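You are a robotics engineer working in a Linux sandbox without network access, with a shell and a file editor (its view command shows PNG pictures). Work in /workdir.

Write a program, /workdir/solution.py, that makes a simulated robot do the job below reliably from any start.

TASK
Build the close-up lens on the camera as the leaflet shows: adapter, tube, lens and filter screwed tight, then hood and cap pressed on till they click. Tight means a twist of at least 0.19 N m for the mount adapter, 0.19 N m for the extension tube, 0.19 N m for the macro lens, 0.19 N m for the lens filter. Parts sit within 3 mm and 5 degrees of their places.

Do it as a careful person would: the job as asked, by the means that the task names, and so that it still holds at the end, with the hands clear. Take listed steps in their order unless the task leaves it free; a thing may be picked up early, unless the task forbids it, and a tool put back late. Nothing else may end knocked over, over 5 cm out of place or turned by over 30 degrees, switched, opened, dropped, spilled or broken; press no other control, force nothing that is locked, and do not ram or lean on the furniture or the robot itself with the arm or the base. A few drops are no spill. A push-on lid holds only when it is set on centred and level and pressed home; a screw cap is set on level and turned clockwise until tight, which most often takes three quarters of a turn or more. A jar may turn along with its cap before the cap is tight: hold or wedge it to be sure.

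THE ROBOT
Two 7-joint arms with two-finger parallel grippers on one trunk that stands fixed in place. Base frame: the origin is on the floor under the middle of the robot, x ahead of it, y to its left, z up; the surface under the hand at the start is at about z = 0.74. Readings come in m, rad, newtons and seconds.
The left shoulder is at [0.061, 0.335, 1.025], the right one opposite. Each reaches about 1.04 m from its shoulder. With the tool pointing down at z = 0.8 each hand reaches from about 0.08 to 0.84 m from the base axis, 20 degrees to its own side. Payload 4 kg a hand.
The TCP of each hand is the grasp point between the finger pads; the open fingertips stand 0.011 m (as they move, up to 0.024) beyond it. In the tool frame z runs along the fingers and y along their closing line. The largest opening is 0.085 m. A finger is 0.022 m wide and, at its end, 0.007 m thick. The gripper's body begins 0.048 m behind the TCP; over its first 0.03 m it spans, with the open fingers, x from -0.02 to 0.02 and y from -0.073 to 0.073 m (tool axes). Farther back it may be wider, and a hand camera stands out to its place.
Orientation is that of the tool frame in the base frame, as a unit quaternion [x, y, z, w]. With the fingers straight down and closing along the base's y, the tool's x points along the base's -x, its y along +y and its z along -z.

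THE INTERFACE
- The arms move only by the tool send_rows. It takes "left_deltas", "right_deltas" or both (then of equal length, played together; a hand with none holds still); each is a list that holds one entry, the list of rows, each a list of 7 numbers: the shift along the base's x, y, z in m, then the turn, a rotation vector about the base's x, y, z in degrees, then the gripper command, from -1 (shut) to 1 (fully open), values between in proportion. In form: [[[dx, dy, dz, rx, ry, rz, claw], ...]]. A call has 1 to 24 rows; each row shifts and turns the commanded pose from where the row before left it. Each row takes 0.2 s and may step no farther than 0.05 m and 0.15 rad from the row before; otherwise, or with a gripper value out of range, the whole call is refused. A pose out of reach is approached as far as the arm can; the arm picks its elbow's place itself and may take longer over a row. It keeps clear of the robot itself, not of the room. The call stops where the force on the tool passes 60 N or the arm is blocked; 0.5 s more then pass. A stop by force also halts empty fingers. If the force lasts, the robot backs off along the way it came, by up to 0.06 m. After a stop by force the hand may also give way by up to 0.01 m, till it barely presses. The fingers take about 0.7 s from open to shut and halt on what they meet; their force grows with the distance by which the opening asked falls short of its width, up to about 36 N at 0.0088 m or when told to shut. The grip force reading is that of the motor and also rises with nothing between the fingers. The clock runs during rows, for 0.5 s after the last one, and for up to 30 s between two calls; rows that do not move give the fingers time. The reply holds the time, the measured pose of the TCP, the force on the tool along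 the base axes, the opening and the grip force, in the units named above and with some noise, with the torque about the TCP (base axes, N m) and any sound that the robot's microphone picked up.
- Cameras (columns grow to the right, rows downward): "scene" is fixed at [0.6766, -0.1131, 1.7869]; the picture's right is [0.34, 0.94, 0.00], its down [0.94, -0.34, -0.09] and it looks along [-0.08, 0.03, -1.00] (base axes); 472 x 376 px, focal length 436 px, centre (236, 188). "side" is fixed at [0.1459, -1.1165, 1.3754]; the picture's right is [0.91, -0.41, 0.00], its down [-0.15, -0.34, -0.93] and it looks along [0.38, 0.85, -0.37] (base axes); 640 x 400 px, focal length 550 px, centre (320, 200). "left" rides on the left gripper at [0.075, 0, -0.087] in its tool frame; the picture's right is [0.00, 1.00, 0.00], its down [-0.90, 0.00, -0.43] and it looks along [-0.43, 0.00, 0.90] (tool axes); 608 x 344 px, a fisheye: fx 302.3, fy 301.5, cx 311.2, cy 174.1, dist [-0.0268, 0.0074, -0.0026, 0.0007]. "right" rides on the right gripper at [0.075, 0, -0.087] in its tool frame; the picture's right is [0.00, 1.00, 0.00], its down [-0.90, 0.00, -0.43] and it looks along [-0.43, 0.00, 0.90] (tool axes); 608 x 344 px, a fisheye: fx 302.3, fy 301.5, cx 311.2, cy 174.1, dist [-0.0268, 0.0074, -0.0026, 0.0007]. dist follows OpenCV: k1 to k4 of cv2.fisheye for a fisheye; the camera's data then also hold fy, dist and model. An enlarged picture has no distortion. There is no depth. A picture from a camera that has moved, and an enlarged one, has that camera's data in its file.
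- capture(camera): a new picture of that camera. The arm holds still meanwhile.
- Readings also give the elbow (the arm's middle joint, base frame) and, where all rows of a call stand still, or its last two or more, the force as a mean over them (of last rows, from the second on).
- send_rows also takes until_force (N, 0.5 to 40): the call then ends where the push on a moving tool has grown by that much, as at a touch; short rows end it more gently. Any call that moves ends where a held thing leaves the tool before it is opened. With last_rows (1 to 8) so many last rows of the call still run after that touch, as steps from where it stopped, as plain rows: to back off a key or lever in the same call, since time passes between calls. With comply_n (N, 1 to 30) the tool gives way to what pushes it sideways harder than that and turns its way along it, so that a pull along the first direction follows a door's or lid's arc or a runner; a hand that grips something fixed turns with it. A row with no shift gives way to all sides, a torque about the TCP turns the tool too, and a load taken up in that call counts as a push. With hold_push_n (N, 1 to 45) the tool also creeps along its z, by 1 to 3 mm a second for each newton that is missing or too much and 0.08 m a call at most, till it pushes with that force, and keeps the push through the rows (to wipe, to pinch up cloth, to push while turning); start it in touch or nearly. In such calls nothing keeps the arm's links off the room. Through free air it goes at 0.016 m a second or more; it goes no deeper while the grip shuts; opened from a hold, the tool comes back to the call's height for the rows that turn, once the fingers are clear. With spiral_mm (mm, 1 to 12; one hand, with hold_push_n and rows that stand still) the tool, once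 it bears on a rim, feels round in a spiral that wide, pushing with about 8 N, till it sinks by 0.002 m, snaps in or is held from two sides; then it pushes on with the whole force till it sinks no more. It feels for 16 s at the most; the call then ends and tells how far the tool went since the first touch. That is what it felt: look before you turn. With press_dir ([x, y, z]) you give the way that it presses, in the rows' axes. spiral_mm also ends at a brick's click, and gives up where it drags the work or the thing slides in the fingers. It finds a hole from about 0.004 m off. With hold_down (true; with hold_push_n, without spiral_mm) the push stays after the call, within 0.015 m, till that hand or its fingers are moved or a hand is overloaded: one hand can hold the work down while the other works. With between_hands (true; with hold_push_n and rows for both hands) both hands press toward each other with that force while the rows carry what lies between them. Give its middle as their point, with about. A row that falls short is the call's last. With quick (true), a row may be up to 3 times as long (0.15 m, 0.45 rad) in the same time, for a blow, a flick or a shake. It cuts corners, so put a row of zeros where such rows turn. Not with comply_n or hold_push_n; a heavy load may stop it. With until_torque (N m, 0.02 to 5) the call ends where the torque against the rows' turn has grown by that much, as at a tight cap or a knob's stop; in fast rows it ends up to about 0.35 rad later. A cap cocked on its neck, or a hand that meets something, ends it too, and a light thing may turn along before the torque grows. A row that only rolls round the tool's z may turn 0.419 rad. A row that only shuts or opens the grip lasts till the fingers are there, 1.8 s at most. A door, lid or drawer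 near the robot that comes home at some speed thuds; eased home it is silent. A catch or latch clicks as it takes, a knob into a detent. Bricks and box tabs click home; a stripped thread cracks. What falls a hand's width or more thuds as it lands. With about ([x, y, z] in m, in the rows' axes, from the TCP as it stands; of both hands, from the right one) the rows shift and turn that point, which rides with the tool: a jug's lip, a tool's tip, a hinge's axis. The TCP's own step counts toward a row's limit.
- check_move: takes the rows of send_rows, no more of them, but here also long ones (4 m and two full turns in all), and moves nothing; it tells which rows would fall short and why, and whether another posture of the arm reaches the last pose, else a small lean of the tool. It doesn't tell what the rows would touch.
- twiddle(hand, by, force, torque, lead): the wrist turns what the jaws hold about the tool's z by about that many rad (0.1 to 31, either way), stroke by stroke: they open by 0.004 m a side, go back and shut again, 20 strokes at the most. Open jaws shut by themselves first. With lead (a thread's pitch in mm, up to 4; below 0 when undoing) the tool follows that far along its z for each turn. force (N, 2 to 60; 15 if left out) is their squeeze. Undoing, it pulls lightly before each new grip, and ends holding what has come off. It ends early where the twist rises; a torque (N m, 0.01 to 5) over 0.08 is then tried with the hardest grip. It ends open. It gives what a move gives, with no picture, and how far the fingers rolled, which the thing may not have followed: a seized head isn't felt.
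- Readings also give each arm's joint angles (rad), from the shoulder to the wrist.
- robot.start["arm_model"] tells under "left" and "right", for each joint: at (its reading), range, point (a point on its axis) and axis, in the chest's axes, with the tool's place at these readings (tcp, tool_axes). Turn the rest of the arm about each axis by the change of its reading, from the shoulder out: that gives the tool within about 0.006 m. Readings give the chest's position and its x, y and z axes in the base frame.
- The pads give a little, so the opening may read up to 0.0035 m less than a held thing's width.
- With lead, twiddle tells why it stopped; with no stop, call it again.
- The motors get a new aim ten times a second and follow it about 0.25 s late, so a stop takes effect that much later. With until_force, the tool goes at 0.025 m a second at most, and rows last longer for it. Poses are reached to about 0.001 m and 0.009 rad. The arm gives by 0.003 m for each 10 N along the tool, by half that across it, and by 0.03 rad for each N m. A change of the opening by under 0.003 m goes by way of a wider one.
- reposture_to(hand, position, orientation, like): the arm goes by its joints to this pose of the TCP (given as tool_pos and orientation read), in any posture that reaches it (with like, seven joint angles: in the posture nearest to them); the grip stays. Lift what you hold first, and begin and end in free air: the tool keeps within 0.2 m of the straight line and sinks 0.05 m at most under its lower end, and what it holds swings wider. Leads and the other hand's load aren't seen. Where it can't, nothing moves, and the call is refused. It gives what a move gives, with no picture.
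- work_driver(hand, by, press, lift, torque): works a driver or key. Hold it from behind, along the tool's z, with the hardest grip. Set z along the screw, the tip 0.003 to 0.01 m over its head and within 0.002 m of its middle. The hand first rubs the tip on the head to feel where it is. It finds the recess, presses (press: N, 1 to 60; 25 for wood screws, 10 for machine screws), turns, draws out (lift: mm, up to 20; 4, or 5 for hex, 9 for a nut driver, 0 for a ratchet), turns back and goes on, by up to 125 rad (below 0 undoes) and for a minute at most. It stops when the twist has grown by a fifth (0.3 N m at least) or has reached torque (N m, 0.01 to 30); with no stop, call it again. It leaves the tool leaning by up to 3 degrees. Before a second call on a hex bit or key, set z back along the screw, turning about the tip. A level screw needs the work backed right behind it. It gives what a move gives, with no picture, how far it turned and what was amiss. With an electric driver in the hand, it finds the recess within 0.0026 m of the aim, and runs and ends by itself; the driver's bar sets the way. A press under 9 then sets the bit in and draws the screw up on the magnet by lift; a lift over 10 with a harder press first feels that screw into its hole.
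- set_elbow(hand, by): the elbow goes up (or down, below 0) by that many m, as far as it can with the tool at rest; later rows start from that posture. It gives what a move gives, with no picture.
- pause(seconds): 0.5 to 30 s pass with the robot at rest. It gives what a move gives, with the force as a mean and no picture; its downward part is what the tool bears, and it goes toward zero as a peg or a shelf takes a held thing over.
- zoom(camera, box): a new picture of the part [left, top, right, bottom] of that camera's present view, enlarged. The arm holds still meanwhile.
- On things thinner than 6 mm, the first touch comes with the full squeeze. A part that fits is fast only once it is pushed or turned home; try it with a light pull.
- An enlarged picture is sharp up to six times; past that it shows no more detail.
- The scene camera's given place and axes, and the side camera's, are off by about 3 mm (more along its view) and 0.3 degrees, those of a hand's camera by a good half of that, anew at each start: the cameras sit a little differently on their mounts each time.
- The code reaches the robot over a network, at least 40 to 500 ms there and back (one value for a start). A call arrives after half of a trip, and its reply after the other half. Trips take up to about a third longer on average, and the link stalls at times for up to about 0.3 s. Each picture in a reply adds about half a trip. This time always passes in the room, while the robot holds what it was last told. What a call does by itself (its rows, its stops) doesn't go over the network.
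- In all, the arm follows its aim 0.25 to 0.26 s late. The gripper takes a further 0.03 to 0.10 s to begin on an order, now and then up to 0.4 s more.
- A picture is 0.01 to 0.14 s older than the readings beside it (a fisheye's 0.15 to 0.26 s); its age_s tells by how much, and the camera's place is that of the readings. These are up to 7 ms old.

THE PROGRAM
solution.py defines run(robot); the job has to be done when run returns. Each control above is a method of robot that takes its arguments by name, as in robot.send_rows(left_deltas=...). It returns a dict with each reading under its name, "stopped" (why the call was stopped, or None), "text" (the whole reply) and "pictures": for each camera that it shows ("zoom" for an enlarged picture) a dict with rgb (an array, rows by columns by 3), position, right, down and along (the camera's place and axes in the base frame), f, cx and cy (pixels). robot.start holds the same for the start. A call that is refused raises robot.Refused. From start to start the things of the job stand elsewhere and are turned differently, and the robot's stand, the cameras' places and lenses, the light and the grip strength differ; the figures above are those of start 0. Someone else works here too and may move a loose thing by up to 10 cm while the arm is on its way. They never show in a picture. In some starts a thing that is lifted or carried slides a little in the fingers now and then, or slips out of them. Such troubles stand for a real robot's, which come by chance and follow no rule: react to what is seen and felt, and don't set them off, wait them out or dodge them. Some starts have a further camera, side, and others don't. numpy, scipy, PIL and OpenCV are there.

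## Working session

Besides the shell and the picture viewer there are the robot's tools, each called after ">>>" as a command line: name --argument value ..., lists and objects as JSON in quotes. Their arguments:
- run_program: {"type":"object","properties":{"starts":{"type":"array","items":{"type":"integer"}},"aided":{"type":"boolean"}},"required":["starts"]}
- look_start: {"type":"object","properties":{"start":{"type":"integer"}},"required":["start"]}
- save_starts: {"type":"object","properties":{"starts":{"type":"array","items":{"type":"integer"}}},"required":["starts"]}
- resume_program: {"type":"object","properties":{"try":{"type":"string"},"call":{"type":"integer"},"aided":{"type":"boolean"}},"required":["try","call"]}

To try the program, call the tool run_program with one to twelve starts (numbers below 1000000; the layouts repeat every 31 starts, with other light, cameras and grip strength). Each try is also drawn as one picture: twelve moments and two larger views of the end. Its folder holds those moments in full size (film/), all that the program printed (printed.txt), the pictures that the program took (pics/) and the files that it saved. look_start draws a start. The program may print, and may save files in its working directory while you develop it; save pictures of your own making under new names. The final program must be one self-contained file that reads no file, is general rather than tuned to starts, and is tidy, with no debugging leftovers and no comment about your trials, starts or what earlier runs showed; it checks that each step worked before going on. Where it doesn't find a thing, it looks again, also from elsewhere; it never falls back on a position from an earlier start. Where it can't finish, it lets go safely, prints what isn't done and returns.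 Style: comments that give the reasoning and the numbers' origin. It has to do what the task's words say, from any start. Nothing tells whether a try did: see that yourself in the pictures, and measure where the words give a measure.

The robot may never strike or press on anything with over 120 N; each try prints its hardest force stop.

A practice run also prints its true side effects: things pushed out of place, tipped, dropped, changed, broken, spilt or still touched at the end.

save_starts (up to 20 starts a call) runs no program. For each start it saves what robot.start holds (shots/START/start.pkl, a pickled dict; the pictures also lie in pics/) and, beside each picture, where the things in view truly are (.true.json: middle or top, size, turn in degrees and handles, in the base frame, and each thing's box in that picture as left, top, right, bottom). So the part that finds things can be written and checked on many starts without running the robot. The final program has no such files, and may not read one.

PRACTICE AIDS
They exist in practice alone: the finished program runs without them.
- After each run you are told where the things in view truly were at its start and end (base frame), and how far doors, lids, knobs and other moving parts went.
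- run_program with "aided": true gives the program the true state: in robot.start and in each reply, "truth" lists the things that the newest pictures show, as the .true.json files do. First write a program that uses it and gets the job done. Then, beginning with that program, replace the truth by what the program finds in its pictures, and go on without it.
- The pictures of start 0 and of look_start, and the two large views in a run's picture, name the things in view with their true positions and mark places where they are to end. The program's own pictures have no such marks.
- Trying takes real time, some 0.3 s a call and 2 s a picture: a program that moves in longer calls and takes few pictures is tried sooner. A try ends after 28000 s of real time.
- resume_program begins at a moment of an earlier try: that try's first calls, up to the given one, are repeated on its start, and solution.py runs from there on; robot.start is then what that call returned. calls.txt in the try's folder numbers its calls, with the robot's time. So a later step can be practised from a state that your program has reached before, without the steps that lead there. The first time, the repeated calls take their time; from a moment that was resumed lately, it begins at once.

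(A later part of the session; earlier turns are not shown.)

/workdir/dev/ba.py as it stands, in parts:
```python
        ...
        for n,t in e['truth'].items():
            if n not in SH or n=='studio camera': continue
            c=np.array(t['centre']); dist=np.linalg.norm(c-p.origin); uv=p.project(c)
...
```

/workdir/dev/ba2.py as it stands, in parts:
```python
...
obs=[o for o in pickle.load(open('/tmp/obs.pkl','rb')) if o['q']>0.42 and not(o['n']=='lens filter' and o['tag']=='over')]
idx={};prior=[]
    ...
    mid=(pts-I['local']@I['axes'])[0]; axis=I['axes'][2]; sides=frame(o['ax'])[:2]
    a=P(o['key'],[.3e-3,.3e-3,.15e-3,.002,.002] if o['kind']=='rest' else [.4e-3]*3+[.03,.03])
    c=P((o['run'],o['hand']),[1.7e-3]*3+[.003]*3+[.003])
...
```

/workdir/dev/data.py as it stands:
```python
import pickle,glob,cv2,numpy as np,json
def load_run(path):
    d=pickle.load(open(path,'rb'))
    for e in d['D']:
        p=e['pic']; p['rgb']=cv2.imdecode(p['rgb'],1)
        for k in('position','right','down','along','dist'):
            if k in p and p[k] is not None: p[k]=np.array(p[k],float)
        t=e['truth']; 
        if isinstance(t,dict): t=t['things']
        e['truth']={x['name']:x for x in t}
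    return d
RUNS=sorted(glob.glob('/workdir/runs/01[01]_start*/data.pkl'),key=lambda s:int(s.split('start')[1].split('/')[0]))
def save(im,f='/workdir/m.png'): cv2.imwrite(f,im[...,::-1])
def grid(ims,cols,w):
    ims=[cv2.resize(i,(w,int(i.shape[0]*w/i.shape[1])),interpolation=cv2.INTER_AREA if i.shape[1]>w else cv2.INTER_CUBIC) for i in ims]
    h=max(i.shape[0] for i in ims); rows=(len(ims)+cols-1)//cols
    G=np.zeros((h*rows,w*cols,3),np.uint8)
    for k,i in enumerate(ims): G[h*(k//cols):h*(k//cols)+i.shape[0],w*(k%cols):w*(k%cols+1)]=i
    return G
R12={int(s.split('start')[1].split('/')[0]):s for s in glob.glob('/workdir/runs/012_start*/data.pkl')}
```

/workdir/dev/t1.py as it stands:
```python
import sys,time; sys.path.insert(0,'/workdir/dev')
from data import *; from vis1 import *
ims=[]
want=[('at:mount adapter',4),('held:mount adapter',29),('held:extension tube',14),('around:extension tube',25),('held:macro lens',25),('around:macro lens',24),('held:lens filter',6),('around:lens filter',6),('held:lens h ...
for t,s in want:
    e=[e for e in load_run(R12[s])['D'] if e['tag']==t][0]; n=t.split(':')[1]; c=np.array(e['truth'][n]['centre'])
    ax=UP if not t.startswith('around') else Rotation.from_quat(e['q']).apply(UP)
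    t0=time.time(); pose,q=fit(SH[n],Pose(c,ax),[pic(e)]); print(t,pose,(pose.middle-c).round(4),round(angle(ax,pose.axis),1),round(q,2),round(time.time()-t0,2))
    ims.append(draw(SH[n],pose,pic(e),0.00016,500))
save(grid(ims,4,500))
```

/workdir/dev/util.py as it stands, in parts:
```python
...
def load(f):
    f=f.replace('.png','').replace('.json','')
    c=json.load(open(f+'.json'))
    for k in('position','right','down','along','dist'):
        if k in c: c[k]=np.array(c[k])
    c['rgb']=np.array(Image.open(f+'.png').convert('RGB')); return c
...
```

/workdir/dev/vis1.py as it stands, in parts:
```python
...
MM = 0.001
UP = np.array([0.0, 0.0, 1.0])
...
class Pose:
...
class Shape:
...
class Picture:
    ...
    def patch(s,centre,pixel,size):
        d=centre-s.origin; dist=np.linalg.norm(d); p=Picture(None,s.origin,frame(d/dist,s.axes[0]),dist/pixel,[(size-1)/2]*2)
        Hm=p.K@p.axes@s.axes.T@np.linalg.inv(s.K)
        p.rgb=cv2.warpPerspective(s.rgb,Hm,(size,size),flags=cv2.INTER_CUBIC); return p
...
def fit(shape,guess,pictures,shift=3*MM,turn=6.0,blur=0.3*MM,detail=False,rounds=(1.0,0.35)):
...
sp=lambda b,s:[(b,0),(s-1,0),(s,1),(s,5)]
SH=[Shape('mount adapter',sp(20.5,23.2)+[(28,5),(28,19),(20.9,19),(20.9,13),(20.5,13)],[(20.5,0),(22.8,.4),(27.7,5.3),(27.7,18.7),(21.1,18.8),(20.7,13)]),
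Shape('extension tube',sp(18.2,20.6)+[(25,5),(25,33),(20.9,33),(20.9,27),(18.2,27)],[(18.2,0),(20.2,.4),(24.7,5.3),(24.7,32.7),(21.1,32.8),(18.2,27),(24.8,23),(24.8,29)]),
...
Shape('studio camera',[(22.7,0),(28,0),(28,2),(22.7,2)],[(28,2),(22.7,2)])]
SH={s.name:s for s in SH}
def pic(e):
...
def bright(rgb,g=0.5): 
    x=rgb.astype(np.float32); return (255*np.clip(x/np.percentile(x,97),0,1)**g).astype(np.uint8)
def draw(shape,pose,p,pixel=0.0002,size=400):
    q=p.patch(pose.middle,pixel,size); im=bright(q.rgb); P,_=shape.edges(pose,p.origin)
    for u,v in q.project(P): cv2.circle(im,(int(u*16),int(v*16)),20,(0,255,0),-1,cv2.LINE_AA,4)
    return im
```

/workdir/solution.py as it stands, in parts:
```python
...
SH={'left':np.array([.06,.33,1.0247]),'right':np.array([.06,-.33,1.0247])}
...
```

```bash
cd /workdir; python3 - <<'E'
s=open('dev/vis1.py').read()
a=s.index("SH=[Shape"); b=s.index("SH={s.name")
s=s[:a]+'''SH=[Shape('mount adapter',sp(20.8,23.2)+[(28,5),(28,19),(21.6,19),(21.6,13),(20.8,13)],[(20.8,0),(23.1,.9),(27.85,5.3),(27.5,19),(21.9,19),(20.8,12.7)]),
Shape('extension tube',sp(18.75,21)+[(25,5),(25,33),(21.6,33),(21.6,27),(18.75,27)],[(18.8,0),(21,.9),(24.85,5.4),(24.9,32.5),(21.6,32.2),(18.75,26.9),(25.1,22.9),(25.1,29.1)]),
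Shape('macro lens',[(0,1),(18.75,1)]+sp(18.75,21)+[(27,5),(27,63),(23.7,63),(23.7,57),(18.7,57),(18.7,55),(0,55)],[(18.8,0),(21,.9),(26.9,5.6),(26.9,62.35),(24,62.8),(18.7,56.7),(27.25,8),(27.3,13.1),(27.2,55.9),(27.2,58.4)]),
Shape('lens filter',[(0,2),(20.75,2)]+sp(20.75,23.1)+[(26,5),(26,13),(23.7,13),(23.7,7),(20.75,7),(20.75,5),(0,5)],[(20.7,0),(23,.9),(26,5.2),(25.5,13),(24,12.8),(20.75,6.7)]),
Shape('lens hood',sp(20.75,23.1)+[(27,5),(27,31),(24.5,31),(24.5,25),(20.75,25)],[(20.8,0.1),(23.1,1),(26.85,5.6),(26.85,30.7),(24.55,30.3),(20.75,25)]),
Shape('hood cap',[(0,0),(23,0),(24.1,1),(24.1,5),(28,5),(28,13),(26,14),(0,14)],[(24,.75),(27.7,4.9),(27.7,12.8),(20,13.8)]),
Shape('studio camera',[(22.7,0),(28,0),(28,2),(22.7,2)],[(28,2),(22.7,2)])]
'''+s[b:]
open('dev/vis1.py','w').write(s)
E
python3 dev/ba.py >/dev/null; python3 dev/ba2.py; python3 dev/t1.py
```

```text
rms 0.10445892374105657 mean W 0.6506617631969681
mount adapter
   0 [20.8  0. ] -> [21.04 -0.35] 822 0.44
   2 [27.85  5.3 ] -> [27.89  5.52] 608 0.46
   3 [27.5 19. ] -> [27.44 19.02] 1438 0.63
   4 [21.9 19. ] -> [21.9  18.99] 1440 0.69
   5 [20.8 12.7] -> [20.76 12.72] 1084 0.62
   -1 [28.  0.] -> [28.38 -0.  ] 74 0.4
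extension tube
   0 [18.8  0. ] -> [18.82 -0.19] 937 0.61
   1 [21.   0.9] -> [21.08  0.81] 432 0.59
   2 [24.85  5.4 ] -> [24.9   5.35] 898 0.6
   3 [24.9 32.5] -> [24.9  32.34] 1226 0.68
   4 [21.6 32.2] -> [21.57 31.99] 1168 0.57
   5 [18.75 26.9 ] -> [18.77 26.77] 1228 0.53
   6 [25.1 22.9] -> [25.13 22.85] 672 0.61
   7 [25.1 29.1] -> [25.16 29.15] 744 0.59
   -1 [25.  0.] -> [25.11  0.  ] 222 0.47
macro lens
   0 [18.8  0. ] -> [18.81  0.58] 480 0.7
   1 [21.   0.9] -> [21.09  1.5 ] 480 0.75
   2 [26.9  5.6] -> [26.96  6.29] 1076 0.55
   3 [26.9  62.35] -> [26.9  62.32] 1652 0.78
   4 [24.  62.8] -> [24.01 62.8 ] 1440 0.79
   5 [18.7 56.7] -> [18.71 56.67] 1440 0.87
   6 [27.25  8.  ] -> [27.29  7.8 ] 896 0.47
   7 [27.3 13.1] -> [27.38 13.18] 836 0.59
   8 [27.2 55.9] -> [27.2  55.83] 862 0.7
   9 [27.2 58.4] -> [27.21 58.51] 968 0.63
   -1 [27.  0.] -> [27.38 -0.  ] 470 0.56
lens filter
   0 [20.7  0. ] -> [20.66  0.01] 144 0.87
   1 [23.   0.9] -> [22.95  1.02] 152 0.75
   2 [26.   5.2] -> [25.92  4.55] 728 0.55
   3 [25.5 13. ] -> [25.46 13.01] 1350 0.71
   4 [24.  12.8] -> [24.03 12.82] 1296 0.77
   5 [20.75  6.7 ] -> [20.76  6.7 ] 1296 0.9
   -1 [26.  0.] -> [26.28 -0.  ] 60 0.66
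lens hood
   0 [20.8  0.1] -> [20.82  0.28] 1544 0.6
   1 [23.1  1. ] -> [23.13  1.22] 585 0.45
   2 [26.85  5.6 ] -> [26.89  5.81] 1370 0.59
   3 [26.85 30.7 ] -> [26.85 30.75] 2172 0.61
   4 [24.55 30.3 ] -> [24.56 30.25] 2058 0.7
   5 [20.75 25.  ] -> [20.76 25.01] 2170 0.68
   -1 [27.  0.] -> [26.89 -0.  ] 324 0.62
hood cap
   0 [24.    0.75] -> [24.05  0.8 ] 596 0.5
   1 [27.7  4.9] -> [27.74  4.79] 1204 0.58
   2 [27.7 12.8] -> [27.72 12.85] 1728 0.64
   3 [20.  13.8] -> [20.01 13.72] 1488 0.74
   -1 [28.  0.] -> [28.13 -0.  ] 90 0.61
cam mean [ 0.01  0.17  0.62 -0.45  0.31  0.25  0.21] sd [1.25 1.11 1.9  1.95 1.71 0.99 1.02]
part mean [-0.08  0.03 -0.   -0.01 -0.11] sd [0.54 0.5  0.09 0.4  0.43]
at:mount adapter Pose([ 690.6 -162.   761.1] tilt 0.3 az -111) [-0.0014  0.001   0.0011] 0.3 0.71 0.07
held:mount adapter Pose([567.9 187.4 853.9] tilt 0.4 az 40) [-0.0011  0.0004  0.0019] 0.4 0.73 0.06
held:extension tube Pose([676.1 343.7 856.2] tilt 0.1 az -11) [-0.0019  0.0007  0.0042] 0.1 0.73 0.08
around:extension tube Pose([447.9  -1.2 968.4] tilt 89.6 az 90) [-0.0021 -0.0022 -0.0026] 0.3 0.68 0.08
held:macro lens Pose([548.  -82.2 837.6] tilt 0.2 az -54) [-0.003  -0.0022  0.0006] 0.2 0.69 0.09
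around:macro lens Pose([449.6  -3.3 971.2] tilt 83.7 az -90) [-0.0004 -0.0013  0.0022] 5.9 0.67 0.09
held:lens filter Pose([641.  134.4 851.5] tilt 0.3 az -16) [-0.001   0.0014  0.0005] 0.3 0.81 0.06
around:lens filter Pose([4.508e+02 1.000e-01 9.678e+02] tilt 90.2 az 90) [ 0.0008  0.0001 -0.0022] 0.5 0.75 0.06
held:lens hood Pose([551.3 142.8 853.3] tilt 0.3 az 156) [ 0.0003 -0.0002  0.0003] 0.3 0.79 0.07
around:lens hood Pose([450.7  -4.3 971.4] tilt 90.5 az 90) [-0.0003 -0.0033  0.0004] 0.5 0.64 0.07
held:hood cap Pose([546.5  75.6 853.6] tilt 0.4 az 56) [-0.0015 -0.0004  0.0026] 0.4 0.73 0.05
around:hood cap Pose([452.2   1.3 969.7] tilt 89.9 az 90) [ 0.0012 -0.0007 -0.0003] 0.2 0.69 0.05
```

View /workdir/m.png

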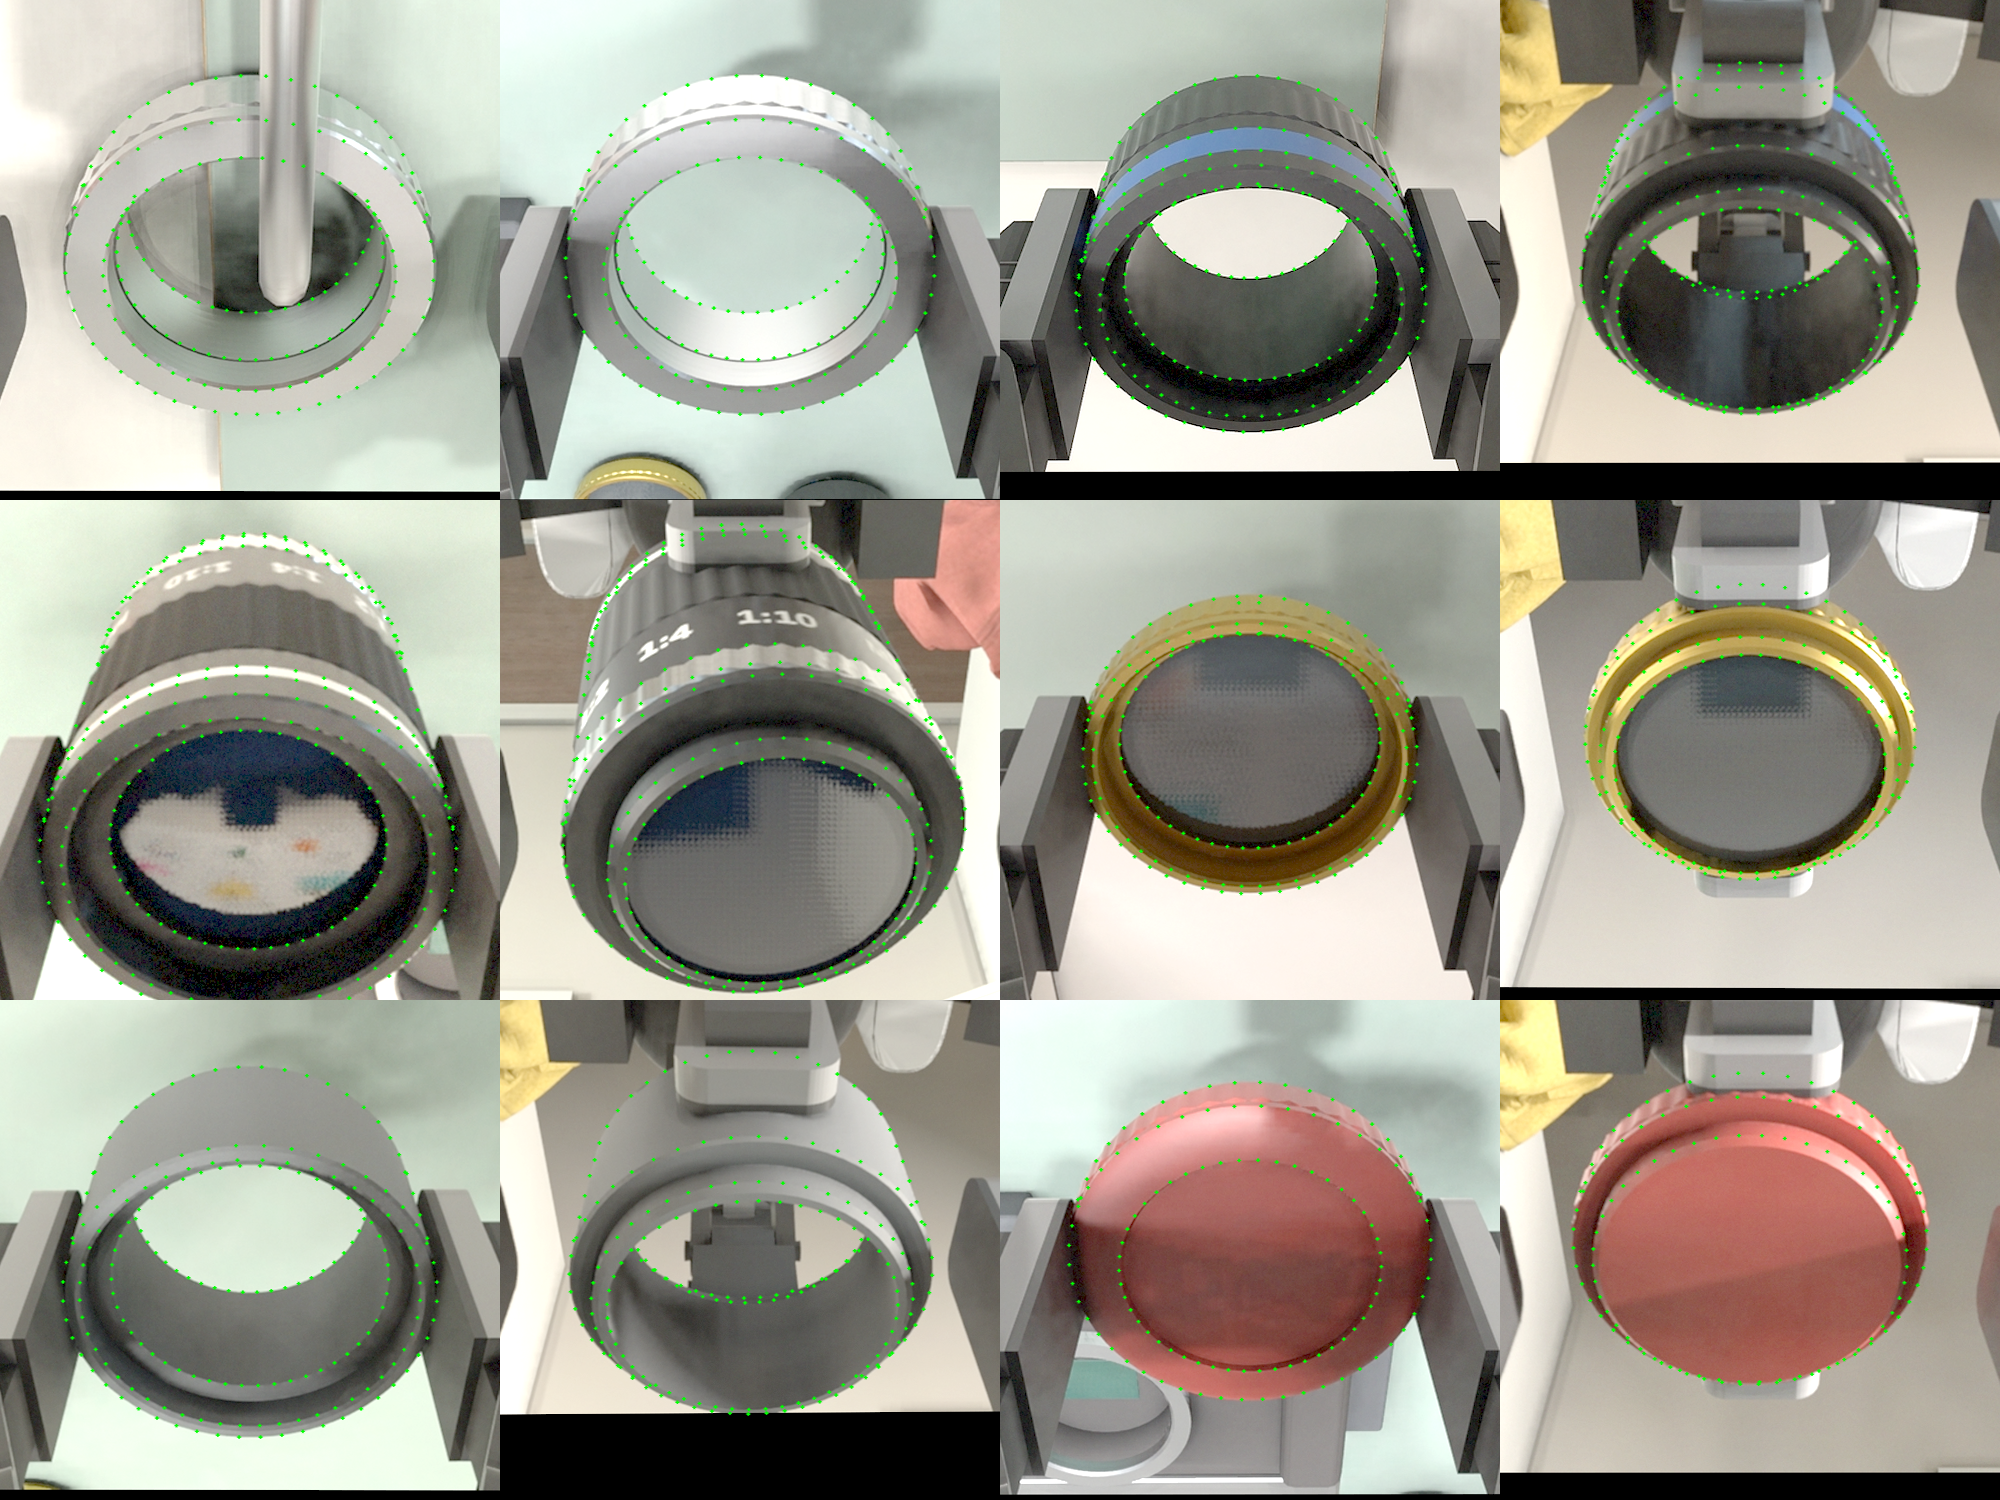

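```bash
cd /workdir; cat > /tmp/a.py <<'E'
import sys; sys.path.insert(0,'dev')
from data import *; from vis1 import *
ims=[]
for s in (4,21):
    d=load_run(R12[s]); b=np.array(d['T']['lens parts board']['centre']); m=np.array([b[0]-.003,b[1]+.001,.795])
    for e in [e for e in d['D'] if e['tag']=='calib'][:6]:
        pose,q=fit(SH['studio camera'],Pose(m),[pic(e)],turn=.3); print(pose,q,(pose.middle-m).round(4))
        ims.append(draw(SH['studio camera'],pose,pic(e),0.0003,450))
save(grid(ims,4,450))
E
python3 /tmp/a.py
```

```text
Pose([644.7 130.6 800.6] tilt 0.2 az -144) 0.73062607914747 [-0.0023 -0.0004  0.0056]
Pose([644.5 130.5 797.4] tilt 0.4 az -9) 0.6909484887153279 [-0.0025 -0.0005  0.0024]
Pose([646.4 129.4 797.7] tilt 0.5 az -107) 0.742660546452011 [-0.0006 -0.0016  0.0027]
Pose([647.6 130.4 798. ] tilt 0.2 az -19) 0.7072416854439264 [ 0.0006 -0.0006  0.003 ]
Pose([646.4 131.3 801.7] tilt 0.2 az 91) 0.6207612742405613 [-0.0006  0.0003  0.0067]
Pose([646.4 129.3 800.1] tilt 0.6 az -118) 0.7588535658167238 [-0.0006 -0.0017  0.0051]
Pose([593.5  80.8 802. ] tilt 0.1 az 57) 0.6826932034676823 [-0.0035 -0.0002  0.007 ]
Pose([593.2  81.3 797.7] tilt 0.2 az -2) 0.6736820301933794 [-0.0038  0.0003  0.0027]
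Pose([595.5  78.8 798.7] tilt 0.7 az -106) 0.7234865642775694 [-0.0015 -0.0022  0.0037]
Pose([598.3  80.4 799.9] tilt 0.1 az 27) 0.6561034529112303 [ 0.0013 -0.0006  0.0049]
Pose([596.4  81.1 803.8] tilt 0.1 az 98) 0.704607549459236 [-0.0006  0.0001  0.0088]
Pose([595.6  78.3 801.7] tilt 0.5 az -128) 0.7457452827495934 [-0.0014 -0.0027  0.0067]
```

View /workdir/m.png

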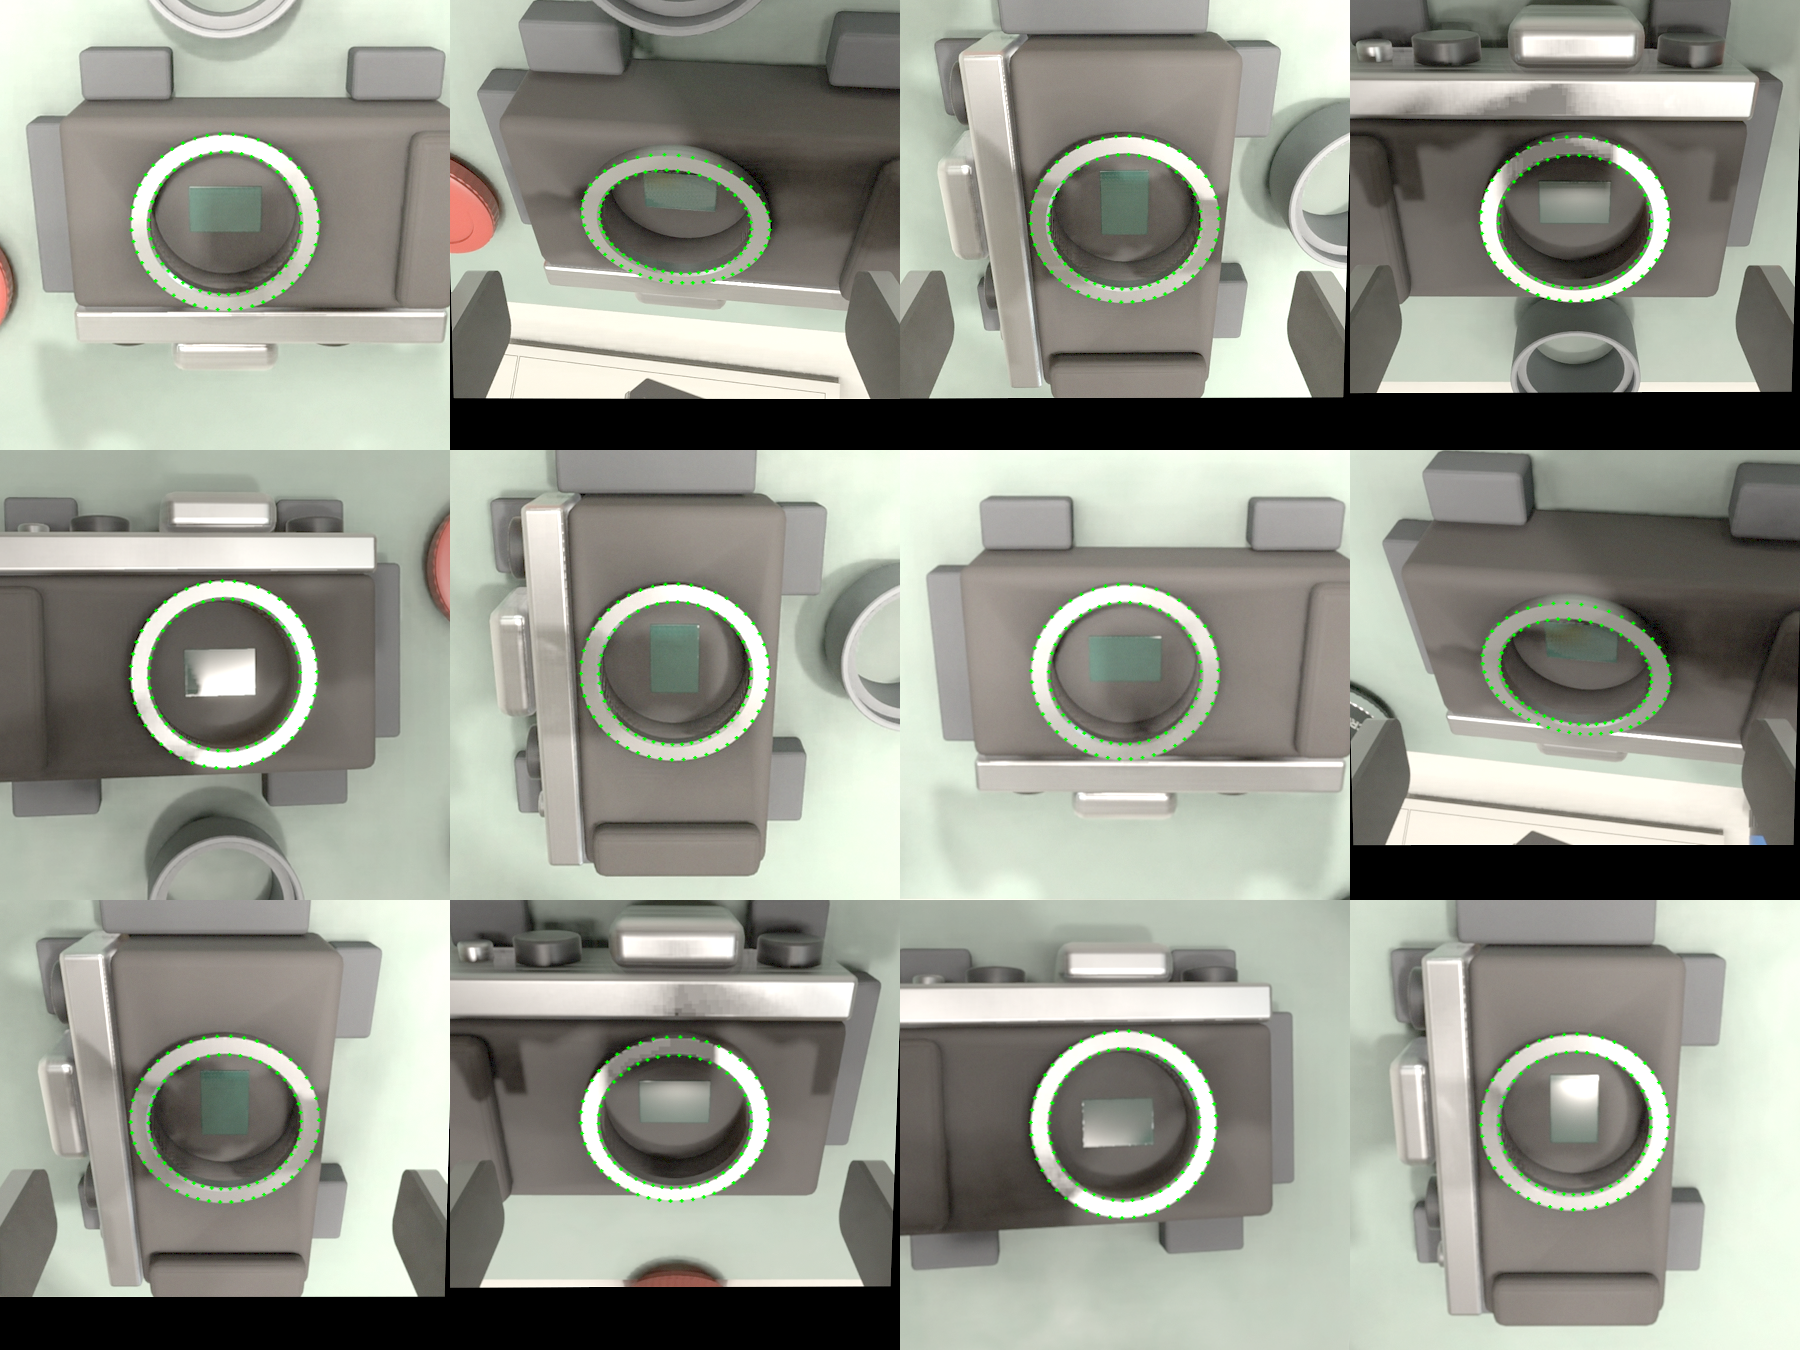

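```bash
cd /workdir; python3 - <<'E'
s=open('dev/vis1.py').read()
s=s.replace("[(22.7,0),(28,0),(28,2),(22.7,2)],[(28,2),(22.7,2)]","[(23.4,0),(28.8,0),(28.8,2),(23.4,2)],[(28.8,2),(23.4,2)]")
open('dev/vis1.py','w').write(s)
s=open('dev/ba.py').read()
s=s.replace("if n not in SH or n=='studio camera': continue","""if n not in SH: continue
            if n=='studio camera':
                if e['tag'] not in('calib','close:studio camera'): continue
                c=np.array([b[0]-.003,b[1]+.001,.795]); pose,q,I,dd=fit(SH[n],Pose(c),[p],shift=3*MM,turn=.2,detail=True)
                obs.append(dict(run=path,hand=e['hand'],n=n,key=(path,n,0,'mount'),c=c,ax=UP,kind='mount',pose=pose,I=I[0],d=dd,origin=p.origin,axes=p.axes,tag=tag[0],dist=0,q=q,f=p.f,k=k)); continue""")
open('dev/ba.py','w').write(s)
s=open('dev/ba2.py').read()
s=s.replace("if o['kind']=='rest' else","if o['kind']=='rest' else [2e-3,2e-3,.1e-3,.001,.001] if o['kind']=='mount' else")
s+='''
Q=np.array([x[i:i+5] for k,i in idx.items() if len(k)==4 and k[3]=='mount']); print('mount mean',Q.mean(0)*1000,'sd',Q.std(0)*1000)
'''
open('dev/ba2.py','w').write(s)
E
python3 dev/ba.py >/dev/null; python3 dev/ba2.py | tail -7
```

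```text
   -1 [28.  0.] -> [28.12 -0.  ] 90 0.62
studio camera
   0 [28.8  2. ] -> [28.94  1.99] 4176 0.7
   1 [23.4  2. ] -> [23.69  0.57] 4176 0.61
cam mean [ 0.07  0.12  0.63 -0.49  0.48  0.33  0.32] sd [1.18 1.07 1.9  1.92 1.7  1.06 1.02]
part mean [-0.08  0.07 -0.    0.01 -0.11] sd [0.55 0.54 0.11 0.39 0.44]
mount mean [-1.16 -0.75 -0.   -0.   -0.04] sd [0.66 0.48 0.06 0.06 0.08]
```

```bash
cd /workdir; cat > /tmp/a.py <<'E'
import sys; sys.path.insert(0,'dev')
from data import *; from vis1 import *
ims=[]
for s,ks in ((4,(1,2,3)),(8,(7,8,9))):
    d=load_run(R12[s]); b=np.array(d['T']['lens parts board']['centre']); m=np.array([b[0]-.004,b[1]+.000,.795])
    L=[e for e in d['D'] if e['tag']=='calib']
    for e in [L[k] for k in ks]:
        pose,q=fit(SH['studio camera'],Pose(m),[pic(e)],turn=.3); print(pose,q,(pose.middle-m).round(4))
        ims.append(bright(pic(e).patch(pose.middle,0.00011,600).rgb,0.7))
save(grid(ims,3,600))
E
python3 /tmp/a.py
```

```text
Pose([647.8 130.1 794.4] tilt 0.5 az -10) 0.6830808825637007 [ 0.0018  0.0001 -0.0006]
Pose([646.3 131.5 793.8] tilt 0.5 az -105) 0.7300125528165985 [ 0.0003  0.0015 -0.0012]
Pose([645.5 130.4 794.9] tilt 0.3 az -20) 0.6889286761648963 [-0.0005  0.0004 -0.0001]
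Pose([595.8  81.9 792.2] tilt 0.4 az 22) 0.6543589865138122 [-0.0002  0.0019 -0.0028]
Pose([595.5  80.9 793.6] tilt 0.3 az 96) 0.6686657055177606 [-0.0005  0.0009 -0.0014]
Pose([594.9  80.6 793.8] tilt 0.1 az -167) 0.6575582100131377 [-0.0011  0.0006 -0.0012]
```

View /workdir/m.png

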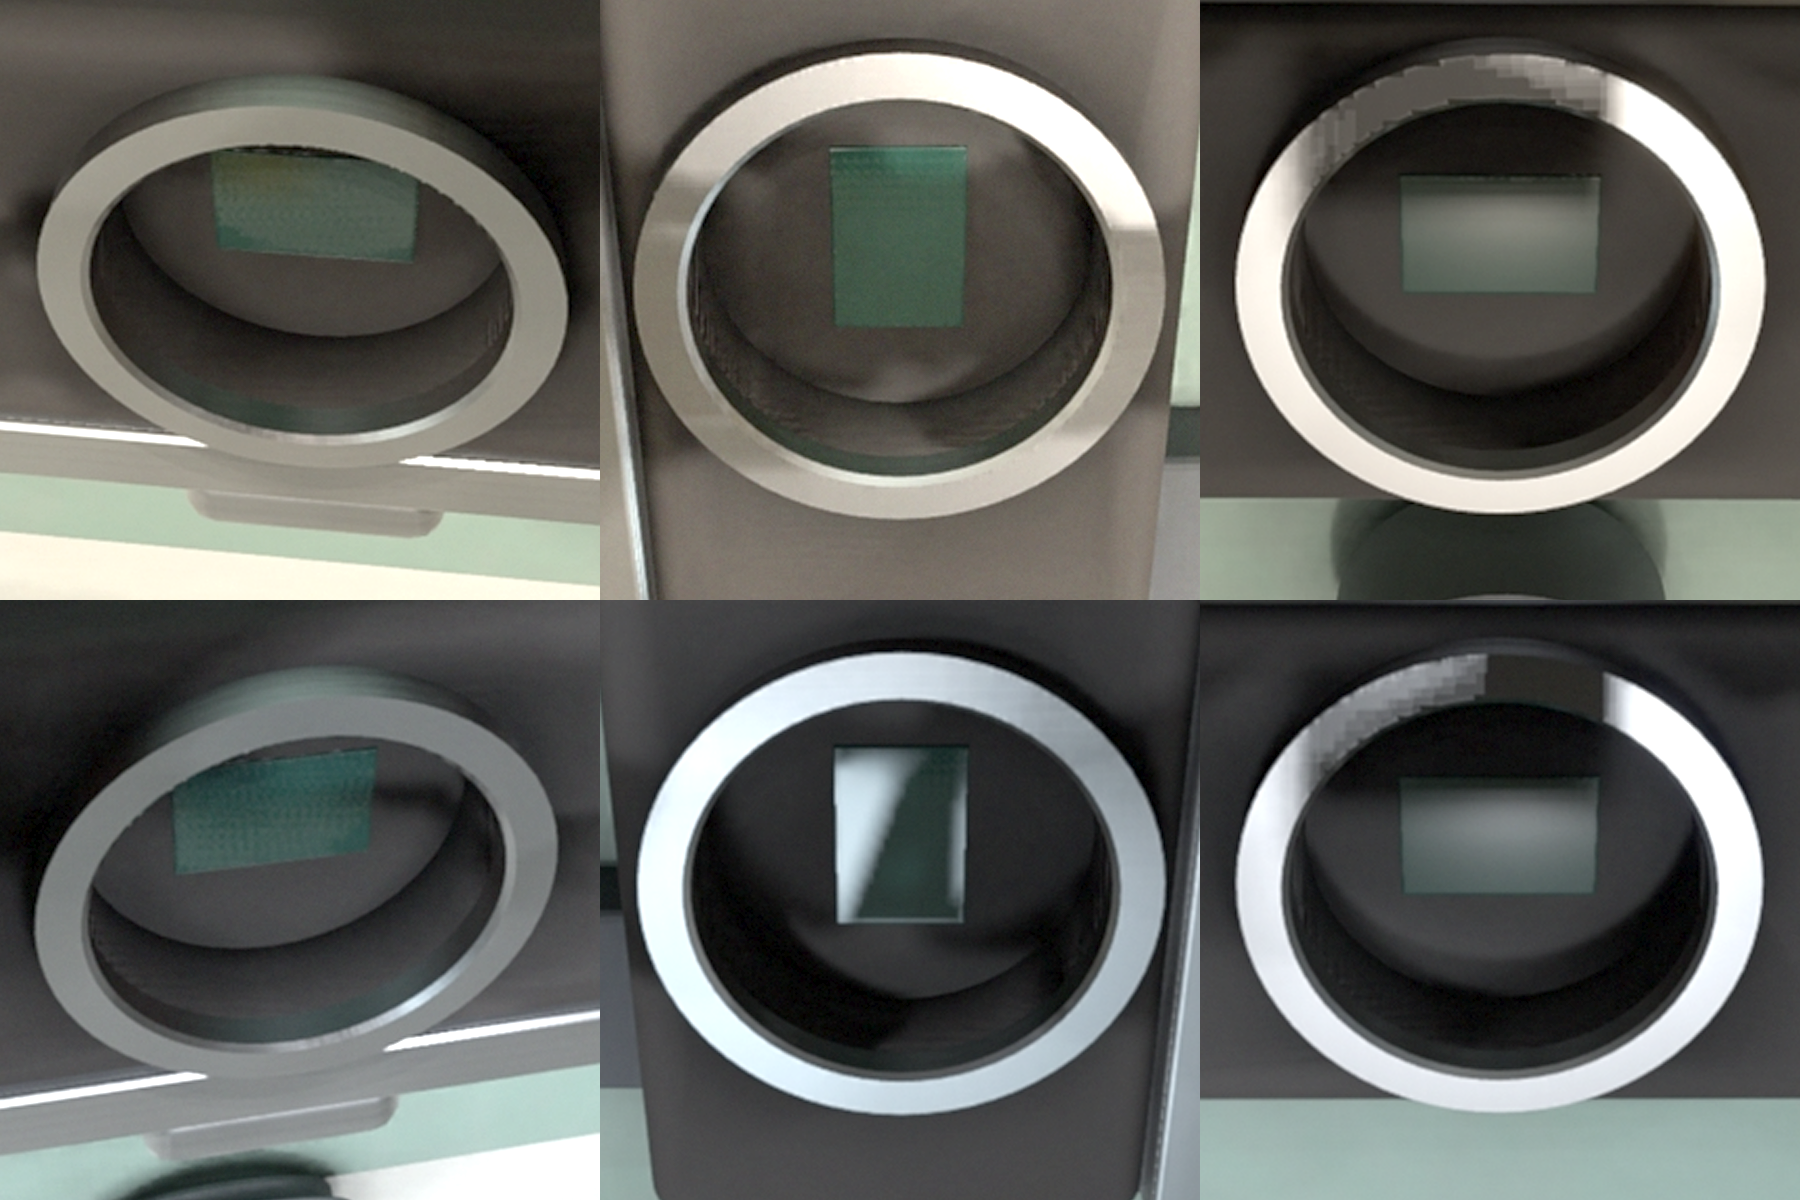

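```bash
cd /workdir; python3 - <<'E'
s=open('dev/vis1.py').read()
s=s.replace("[(23.4,0),(28.8,0),(28.8,2),(23.4,2)],[(28.8,2),(23.4,2)]","[(23.2,0),(29,0),(29,2),(24,2),(23.2,1.2)],[(29,2),(24.1,2),(23.2,1.1)]")
open('dev/vis1.py','w').write(s)
E
python3 dev/ba.py >/dev/null; python3 dev/ba2.py | tail -7; cat dev/layouts.py; python3 - <<'E'
import json,glob
S=set()
for f in glob.glob('/workdir/shots/*/pics/*.true.json'):
    t=json.load(open(f)); t=t['things'] if isinstance(t,dict) else t
    for x in t:
        if x['name'] in('lens parts board',): S.add((x['name'],tuple(x['foot_top_z']),x['yaw']))
        if 'shirt' in x['name'] or 'leaf' in x['name']: S.add((x['name'],tuple(x['size']),x['yaw'],x.get('tilt'),tuple(x['foot_top_z'])))
for s in sorted(S)[:40]: print(s)
E
```

```text
studio camera
   0 [29.  2.] -> [28.95  1.92] 4176 0.72
   1 [24.1  2. ] -> [24.14  1.95] 4176 0.67
   2 [23.2  1.1] -> [23.7  0.5] 4176 0.61
cam mean [ 0.08  0.09  0.69 -0.53  0.49  0.34  0.34] sd [1.18 1.07 1.9  2.01 1.75 1.1  1.02]
part mean [-0.08  0.08 -0.01  0.01 -0.11] sd [0.56 0.54 0.11 0.39 0.44]
mount mean [-1.15 -0.73 -0.   -0.01 -0.05] sd [0.67 0.48 0.07 0.07 0.11]
import json,pickle,glob,numpy as np
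def layout(s):
    th={}
    for f in sorted(glob.glob(f'/workdir/shots/{s}/pics/*.true.json')):
        for t in json.load(open(f))['things']: th[t['name']]=t
    return th
if __name__=='__main__':
  for s in list(range(33))+[40]:
    th=layout(s); st=pickle.load(open(f'/workdir/shots/{s}/start.pkl','rb'))
    b=np.array(th['lens parts board']['centre']); m=b[:2]+[-.003,.001]
    sh=np.array([.06,.33*np.sign(m[1])]); d=np.linalg.norm(m-sh)
    out=[round(float(np.hypot(d,z+.3095-1.0247)),3) for z in(0.82,0.87,0.92,0.96)]
    parts=' '.join('%s(%d,%d,%d)'%(n.split()[-1][:3],(t['centre'][0]-b[0])*1000,(t['centre'][1]-b[1])*1000,t['tilt']) for n,t in th.items() if n.split()[-1] in('adapter','tube','lens','filter','hood','cap'))
    print(s,b[:2],out,parts,st['chest position'])Traceback (most recent call last):
  File "<stdin>", line 7, in <module>
KeyError: 'size'
```

```bash
cd /workdir; python3 - <<'E'
import json,glob
S=set()
for f in glob.glob('/workdir/shots/*/pics/*.true.json'):
    t=json.load(open(f)); t=t['things'] if isinstance(t,dict) else t
    for x in t:
        if x['name'] in('lens parts board',) or 'shirt' in x['name'] or 'leaf' in x['name']: S.add((x['name'],str(x.get('size')),x.get('yaw'),x.get('tilt'),str(x.get('foot_top_z'))))
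for s in sorted(S,key=str)[:30]: print(s)
E
python3 dev/layouts.py
```

```text
('close-up lens leaflet', '[0.42, 0.193, 0.265]', -89.0, 0, '[0.74, 1.005]')
('close-up lens leaflet', '[0.42, 0.193, 0.265]', -90.0, 0, '[0.74, 1.005]')
('close-up lens leaflet', '[0.42, 0.193, 0.265]', -93.0, 0, '[0.74, 1.005]')
('close-up lens leaflet', '[0.42, 0.193, 0.265]', -94.0, 0, '[0.74, 1.005]')
('lens parts board', '[0.6, 0.24, 0.042]', -90.0, 0, '[0.74, 0.782]')
('red t-shirt', 'None', None, None, 'None')
('yellow t-shirt', 'None', None, None, 'None')
0 [ 0.65 -0.07] [0.651, 0.661, 0.674, 0.687] ada(-108,-70,0) tub(4,245,0) len(19,-183,0) fil(-77,110,0) hoo(107,-6,0) cap(99,-90,0) [-0.0001, 0.0001, 1.0247]
1 [ 0.65 -0.12] [0.633, 0.643, 0.657, 0.67] ada(100,-101,0) tub(-14,-136,0) len(109,45,0) fil(-99,75,0) hoo(-17,228,0) cap(-87,-304,27) [0.0001, -0.0002, 1.0246]
2 [0.6  0.08] [0.601, 0.612, 0.626, 0.641] ada(-148,6,0) tub(114,-84,0) len(-40,-139,0) fil(128,200,23) hoo(132,4,23) cap(114,-182,0) [-0.0, -0.0, 1.0249]
3 [ 0.7  -0.12] [0.679, 0.689, 0.702, 0.714] ada(20,-108,0) tub(-130,269,30) len(146,57,8) fil(-179,84,0) hoo(-2,148,0) cap(21,-237,0) [-0.0001, 0.0, 1.0249]
4 [0.65 0.13] [0.629, 0.639, 0.653, 0.666] ada(41,-293,0) tub(93,172,0) len(-70,-289,0) fil(-77,-120,0) hoo(-86,-1,0) cap(33,-110,0) [0.0001, -0.0, 1.0249]
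5 [ 0.6  -0.02] [0.629, 0.64, 0.653, 0.667] ada(-143,165,8) tub(97,274,0) len(47,-155,0) fil(-34,219,0) hoo(140,134,17) cap(-55,-112,0) [0.0, 0.0001, 1.0247]
6 [ 0.6  -0.07] [0.606, 0.617, 0.631, 0.645] ada(-99,-101,0) tub(-139,184,18) len(106,-150,0) fil(42,203,0) hoo(108,-10,0) cap(9,-186,0) [0.0002, -0.0002, 1.0248]
7 [0.65 0.03] [0.667, 0.677, 0.69, 0.703] ada(-15,-105,0) tub(-136,143,22) len(-106,-69,0) fil(130,3,22) hoo(-98,27,0) cap(70,-172,0) [0.0001, -0.0001, 1.0248]
8 [0.6  0.08] [0.601, 0.612, 0.626, 0.641] ada(46,-294,0) tub(-149,56,0) len(-155,-24,0) fil(-74,201,0) hoo(131,-3,24) cap(85,-178,0) [-0.0001, 0.0001, 1.0247]
9 [ 0.6  -0.12] [0.586, 0.597, 0.612, 0.627] ada(-115,-40,0) tub(-81,314,24) len(175,-51,59) fil(46,118,0) hoo(47,250,0) cap(132,-207,19) [-0.0001, 0.0001, 1.0248]
10 [ 0.65 -0.07] [0.651, 0.661, 0.674, 0.687] ada(-150,-162,0) tub(109,-101,0) len(-100,19,0) fil(-124,274,28) hoo(101,201,0) cap(-112,-78,0) [-0.0, -0.0, 1.0248]
11 [ 0.6  -0.02] [0.629, 0.64, 0.653, 0.667] ada(144,-81,8) tub(-139,63,18) len(-41,-252,0) fil(-124,176,29) hoo(-95,291,0) cap(-57,-122,0) [-0.0, -0.0001, 1.0248]
12 [0.6  0.08] [0.601, 0.612, 0.626, 0.641] ada(-132,-127,20) tub(143,247,9) len(-146,-227,17) fil(-11,188,0) hoo(106,111,0) cap(37,-135,0) [-0.0, 0.0001, 1.0246]
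13 [ 0.6  -0.02] [0.629, 0.64, 0.653, 0.667] ada(-130,-209,23) tub(-131,53,28) len(172,48,59) fil(-78,-121,0) hoo(-70,251,0) cap(145,-161,7) [-0.0001, 0.0001, 1.0247]
14 [0.6  0.08] [0.601, 0.612, 0.626, 0.641] ada(49,-186,0) tub(77,262,0) len(-114,-208,0) fil(-53,341,0) hoo(-107,72,0) cap(-101,-84,0) [0.0, 0.0, 1.0249]
15 [0.65 0.08] [0.646, 0.656, 0.67, 0.683] ada(21,168,0) tub(110,-93,0) len(-25,-225,0) fil(28,249,0) hoo(137,208,19) cap(-145,-40,7) [-0.0001, -0.0, 1.0248]
16 [ 0.65 -0.02] [0.673, 0.682, 0.695, 0.708] ada(-28,-240,0) tub(-135,186,23) len(90,-97,0) fil(74,123,0) hoo(-10,128,0) cap(-96,53,0) [-0.0002, -0.0, 1.0248]
17 [ 0.65 -0.02] [0.673, 0.682, 0.695, 0.708] ada(2,-297,0) tub(-131,141,29) len(77,-150,0) fil(-13,125,0) hoo(150,194,0) cap(-72,-304,27) [-0.0001, -0.0, 1.0247]
18 [ 0.65 -0.07] [0.651, 0.661, 0.674, 0.687] ada(-6,159,0) tub(79,171,0) len(99,-155,0) fil(-191,-205,0) hoo(145,38,8) cap(-153,-82,0) [-0.0001, -0.0, 1.025]
19 [0.6  0.08] [0.601, 0.612, 0.626, 0.641] ada(-132,-190,20) tub(132,8,26) len(159,92,55) fil(64,222,0) hoo(-139,194,17) cap(-5,-223,0) [-0.0001, -0.0002, 1.0249]
20 [0.6  0.08] [0.601, 0.612, 0.626, 0.641] ada(56,-113,0) tub(136,39,21) len(117,-207,0) fil(-111,95,0) hoo(-158,-24,0) cap(139,-71,16) [0.0002, -0.0, 1.0249]
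21 [0.6  0.08] [0.601, 0.612, 0.626, 0.641] ada(0,-239,0) tub(133,113,25) len(84,-130,0) fil(-19,187,0) hoo(-67,316,20) cap(-132,-2,19) [0.0001, -0.0, 1.0248]
22 [ 0.6  -0.12] [0.586, 0.597, 0.612, 0.627] ada(-150,-108,0) tub(-70,202,0) len(164,-10,70) fil(2,-190,0) hoo(53,125,0) cap(-93,5,0) [-0.0001, 0.0, 1.0248]
23 [0.6  0.03] [0.624, 0.634, 0.648, 0.662] ada(111,-1,0) tub(95,235,0) len(85,-213,0) fil(-125,89,28) hoo(17,126,0) cap(-123,-28,29) [0.0001, 0.0001, 1.0248]
24 [ 0.65 -0.02] [0.673, 0.682, 0.695, 0.708] ada(-155,-97,0) tub(140,-39,18) len(-110,0,0) fil(109,75,0) hoo(-96,160,0) cap(-4,-110,0) [0.0001, 0.0, 1.0247]
25 [ 0.65 -0.02] [0.673, 0.682, 0.695, 0.708] ada(139,-126,17) tub(-1,216,0) len(-97,-57,0) fil(-110,86,0) hoo(-87,241,0) cap(-145,-164,7) [0.0003, 0.0001, 1.0245]
26 [0.65 0.13] [0.629, 0.639, 0.653, 0.666] ada(-126,-255,27) tub(132,208,26) len(153,-237,90) fil(-139,149,16) hoo(-99,32,0) cap(-12,-171,0) [0.0002, 0.0, 1.025]
27 [0.65 0.03] [0.667, 0.677, 0.69, 0.703] ada(-144,-92,8) tub(12,243,0) len(107,109,0) fil(105,-40,0) hoo(-118,23,0) cap(-146,-213,7) [-0.0, 0.0001, 1.0249]
28 [ 0.7  -0.12] [0.679, 0.689, 0.702, 0.714] ada(-154,-97,0) tub(-142,41,9) len(31,-244,0) fil(-5,122,0) hoo(-94,280,0) cap(113,-149,0) [0.0001, 0.0001, 1.0248]
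29 [0.65 0.03] [0.667, 0.677, 0.69, 0.703] ada(-80,158,0) tub(119,192,0) len(49,-228,0) fil(108,114,0) hoo(111,2,0) cap(-100,47,0) [-0.0002, -0.0, 1.0247]
30 [0.6  0.08] [0.601, 0.612, 0.626, 0.641] ada(125,50,30) tub(80,250,0) len(-4,-253,0) fil(90,-117,0) hoo(-112,60,0) cap(-141,-81,15) [0.0002, 0.0001, 1.0247]
31 [ 0.65 -0.07] [0.651, 0.661, 0.674, 0.687] ada(-108,-70,0) tub(4,245,0) len(19,-183,0) fil(-77,110,0) hoo(107,-6,0) cap(99,-90,0) [-0.0001, -0.0, 1.0248]
32 [ 0.65 -0.12] [0.633, 0.643, 0.657, 0.67] ada(100,-101,0) tub(-14,-136,0) len(109,45,0) fil(-99,75,0) hoo(-17,228,0) cap(-87,-304,27) [0.0, -0.0001, 1.0248]
40 [ 0.6  -0.12] [0.586, 0.597, 0.612, 0.627] ada(-115,-40,0) tub(-81,313,24) len(174,-51,59) fil(46,117,0) hoo(47,250,0) cap(132,-207,19) [0.0, 0.0001, 1.0248]
```

```bash
cd /workdir
cat > /tmp/a.py <<'E'
import sys; sys.path.insert(0,'dev')
from data import *; from vis1 import *
ims=[]
def ortho(p,b):
    # x down, y right
    o=np.array([b[0]-.3,b[1]-.45,.76]); A=np.c_[[0,.001,0],[.001,0,0],o-p.origin]
    return cv2.warpPerspective(p.rgb,p.K@p.axes@A,(900,520),flags=cv2.INTER_LINEAR|cv2.WARP_INVERSE_MAP)
for path,tag in((R12[29],'survey'),(R12[29],'scenezoom'),(RUNS[0],'survey')):
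    d=load_run(path); b=np.array(d['T']['lens parts board']['centre'])
    for e in d['D']:
        if e['tag']==tag: ims.append(ortho(pic(e),b))
save(grid(ims,4,500))
E
python3 /tmp/a.py
```

```text
(no output)
```

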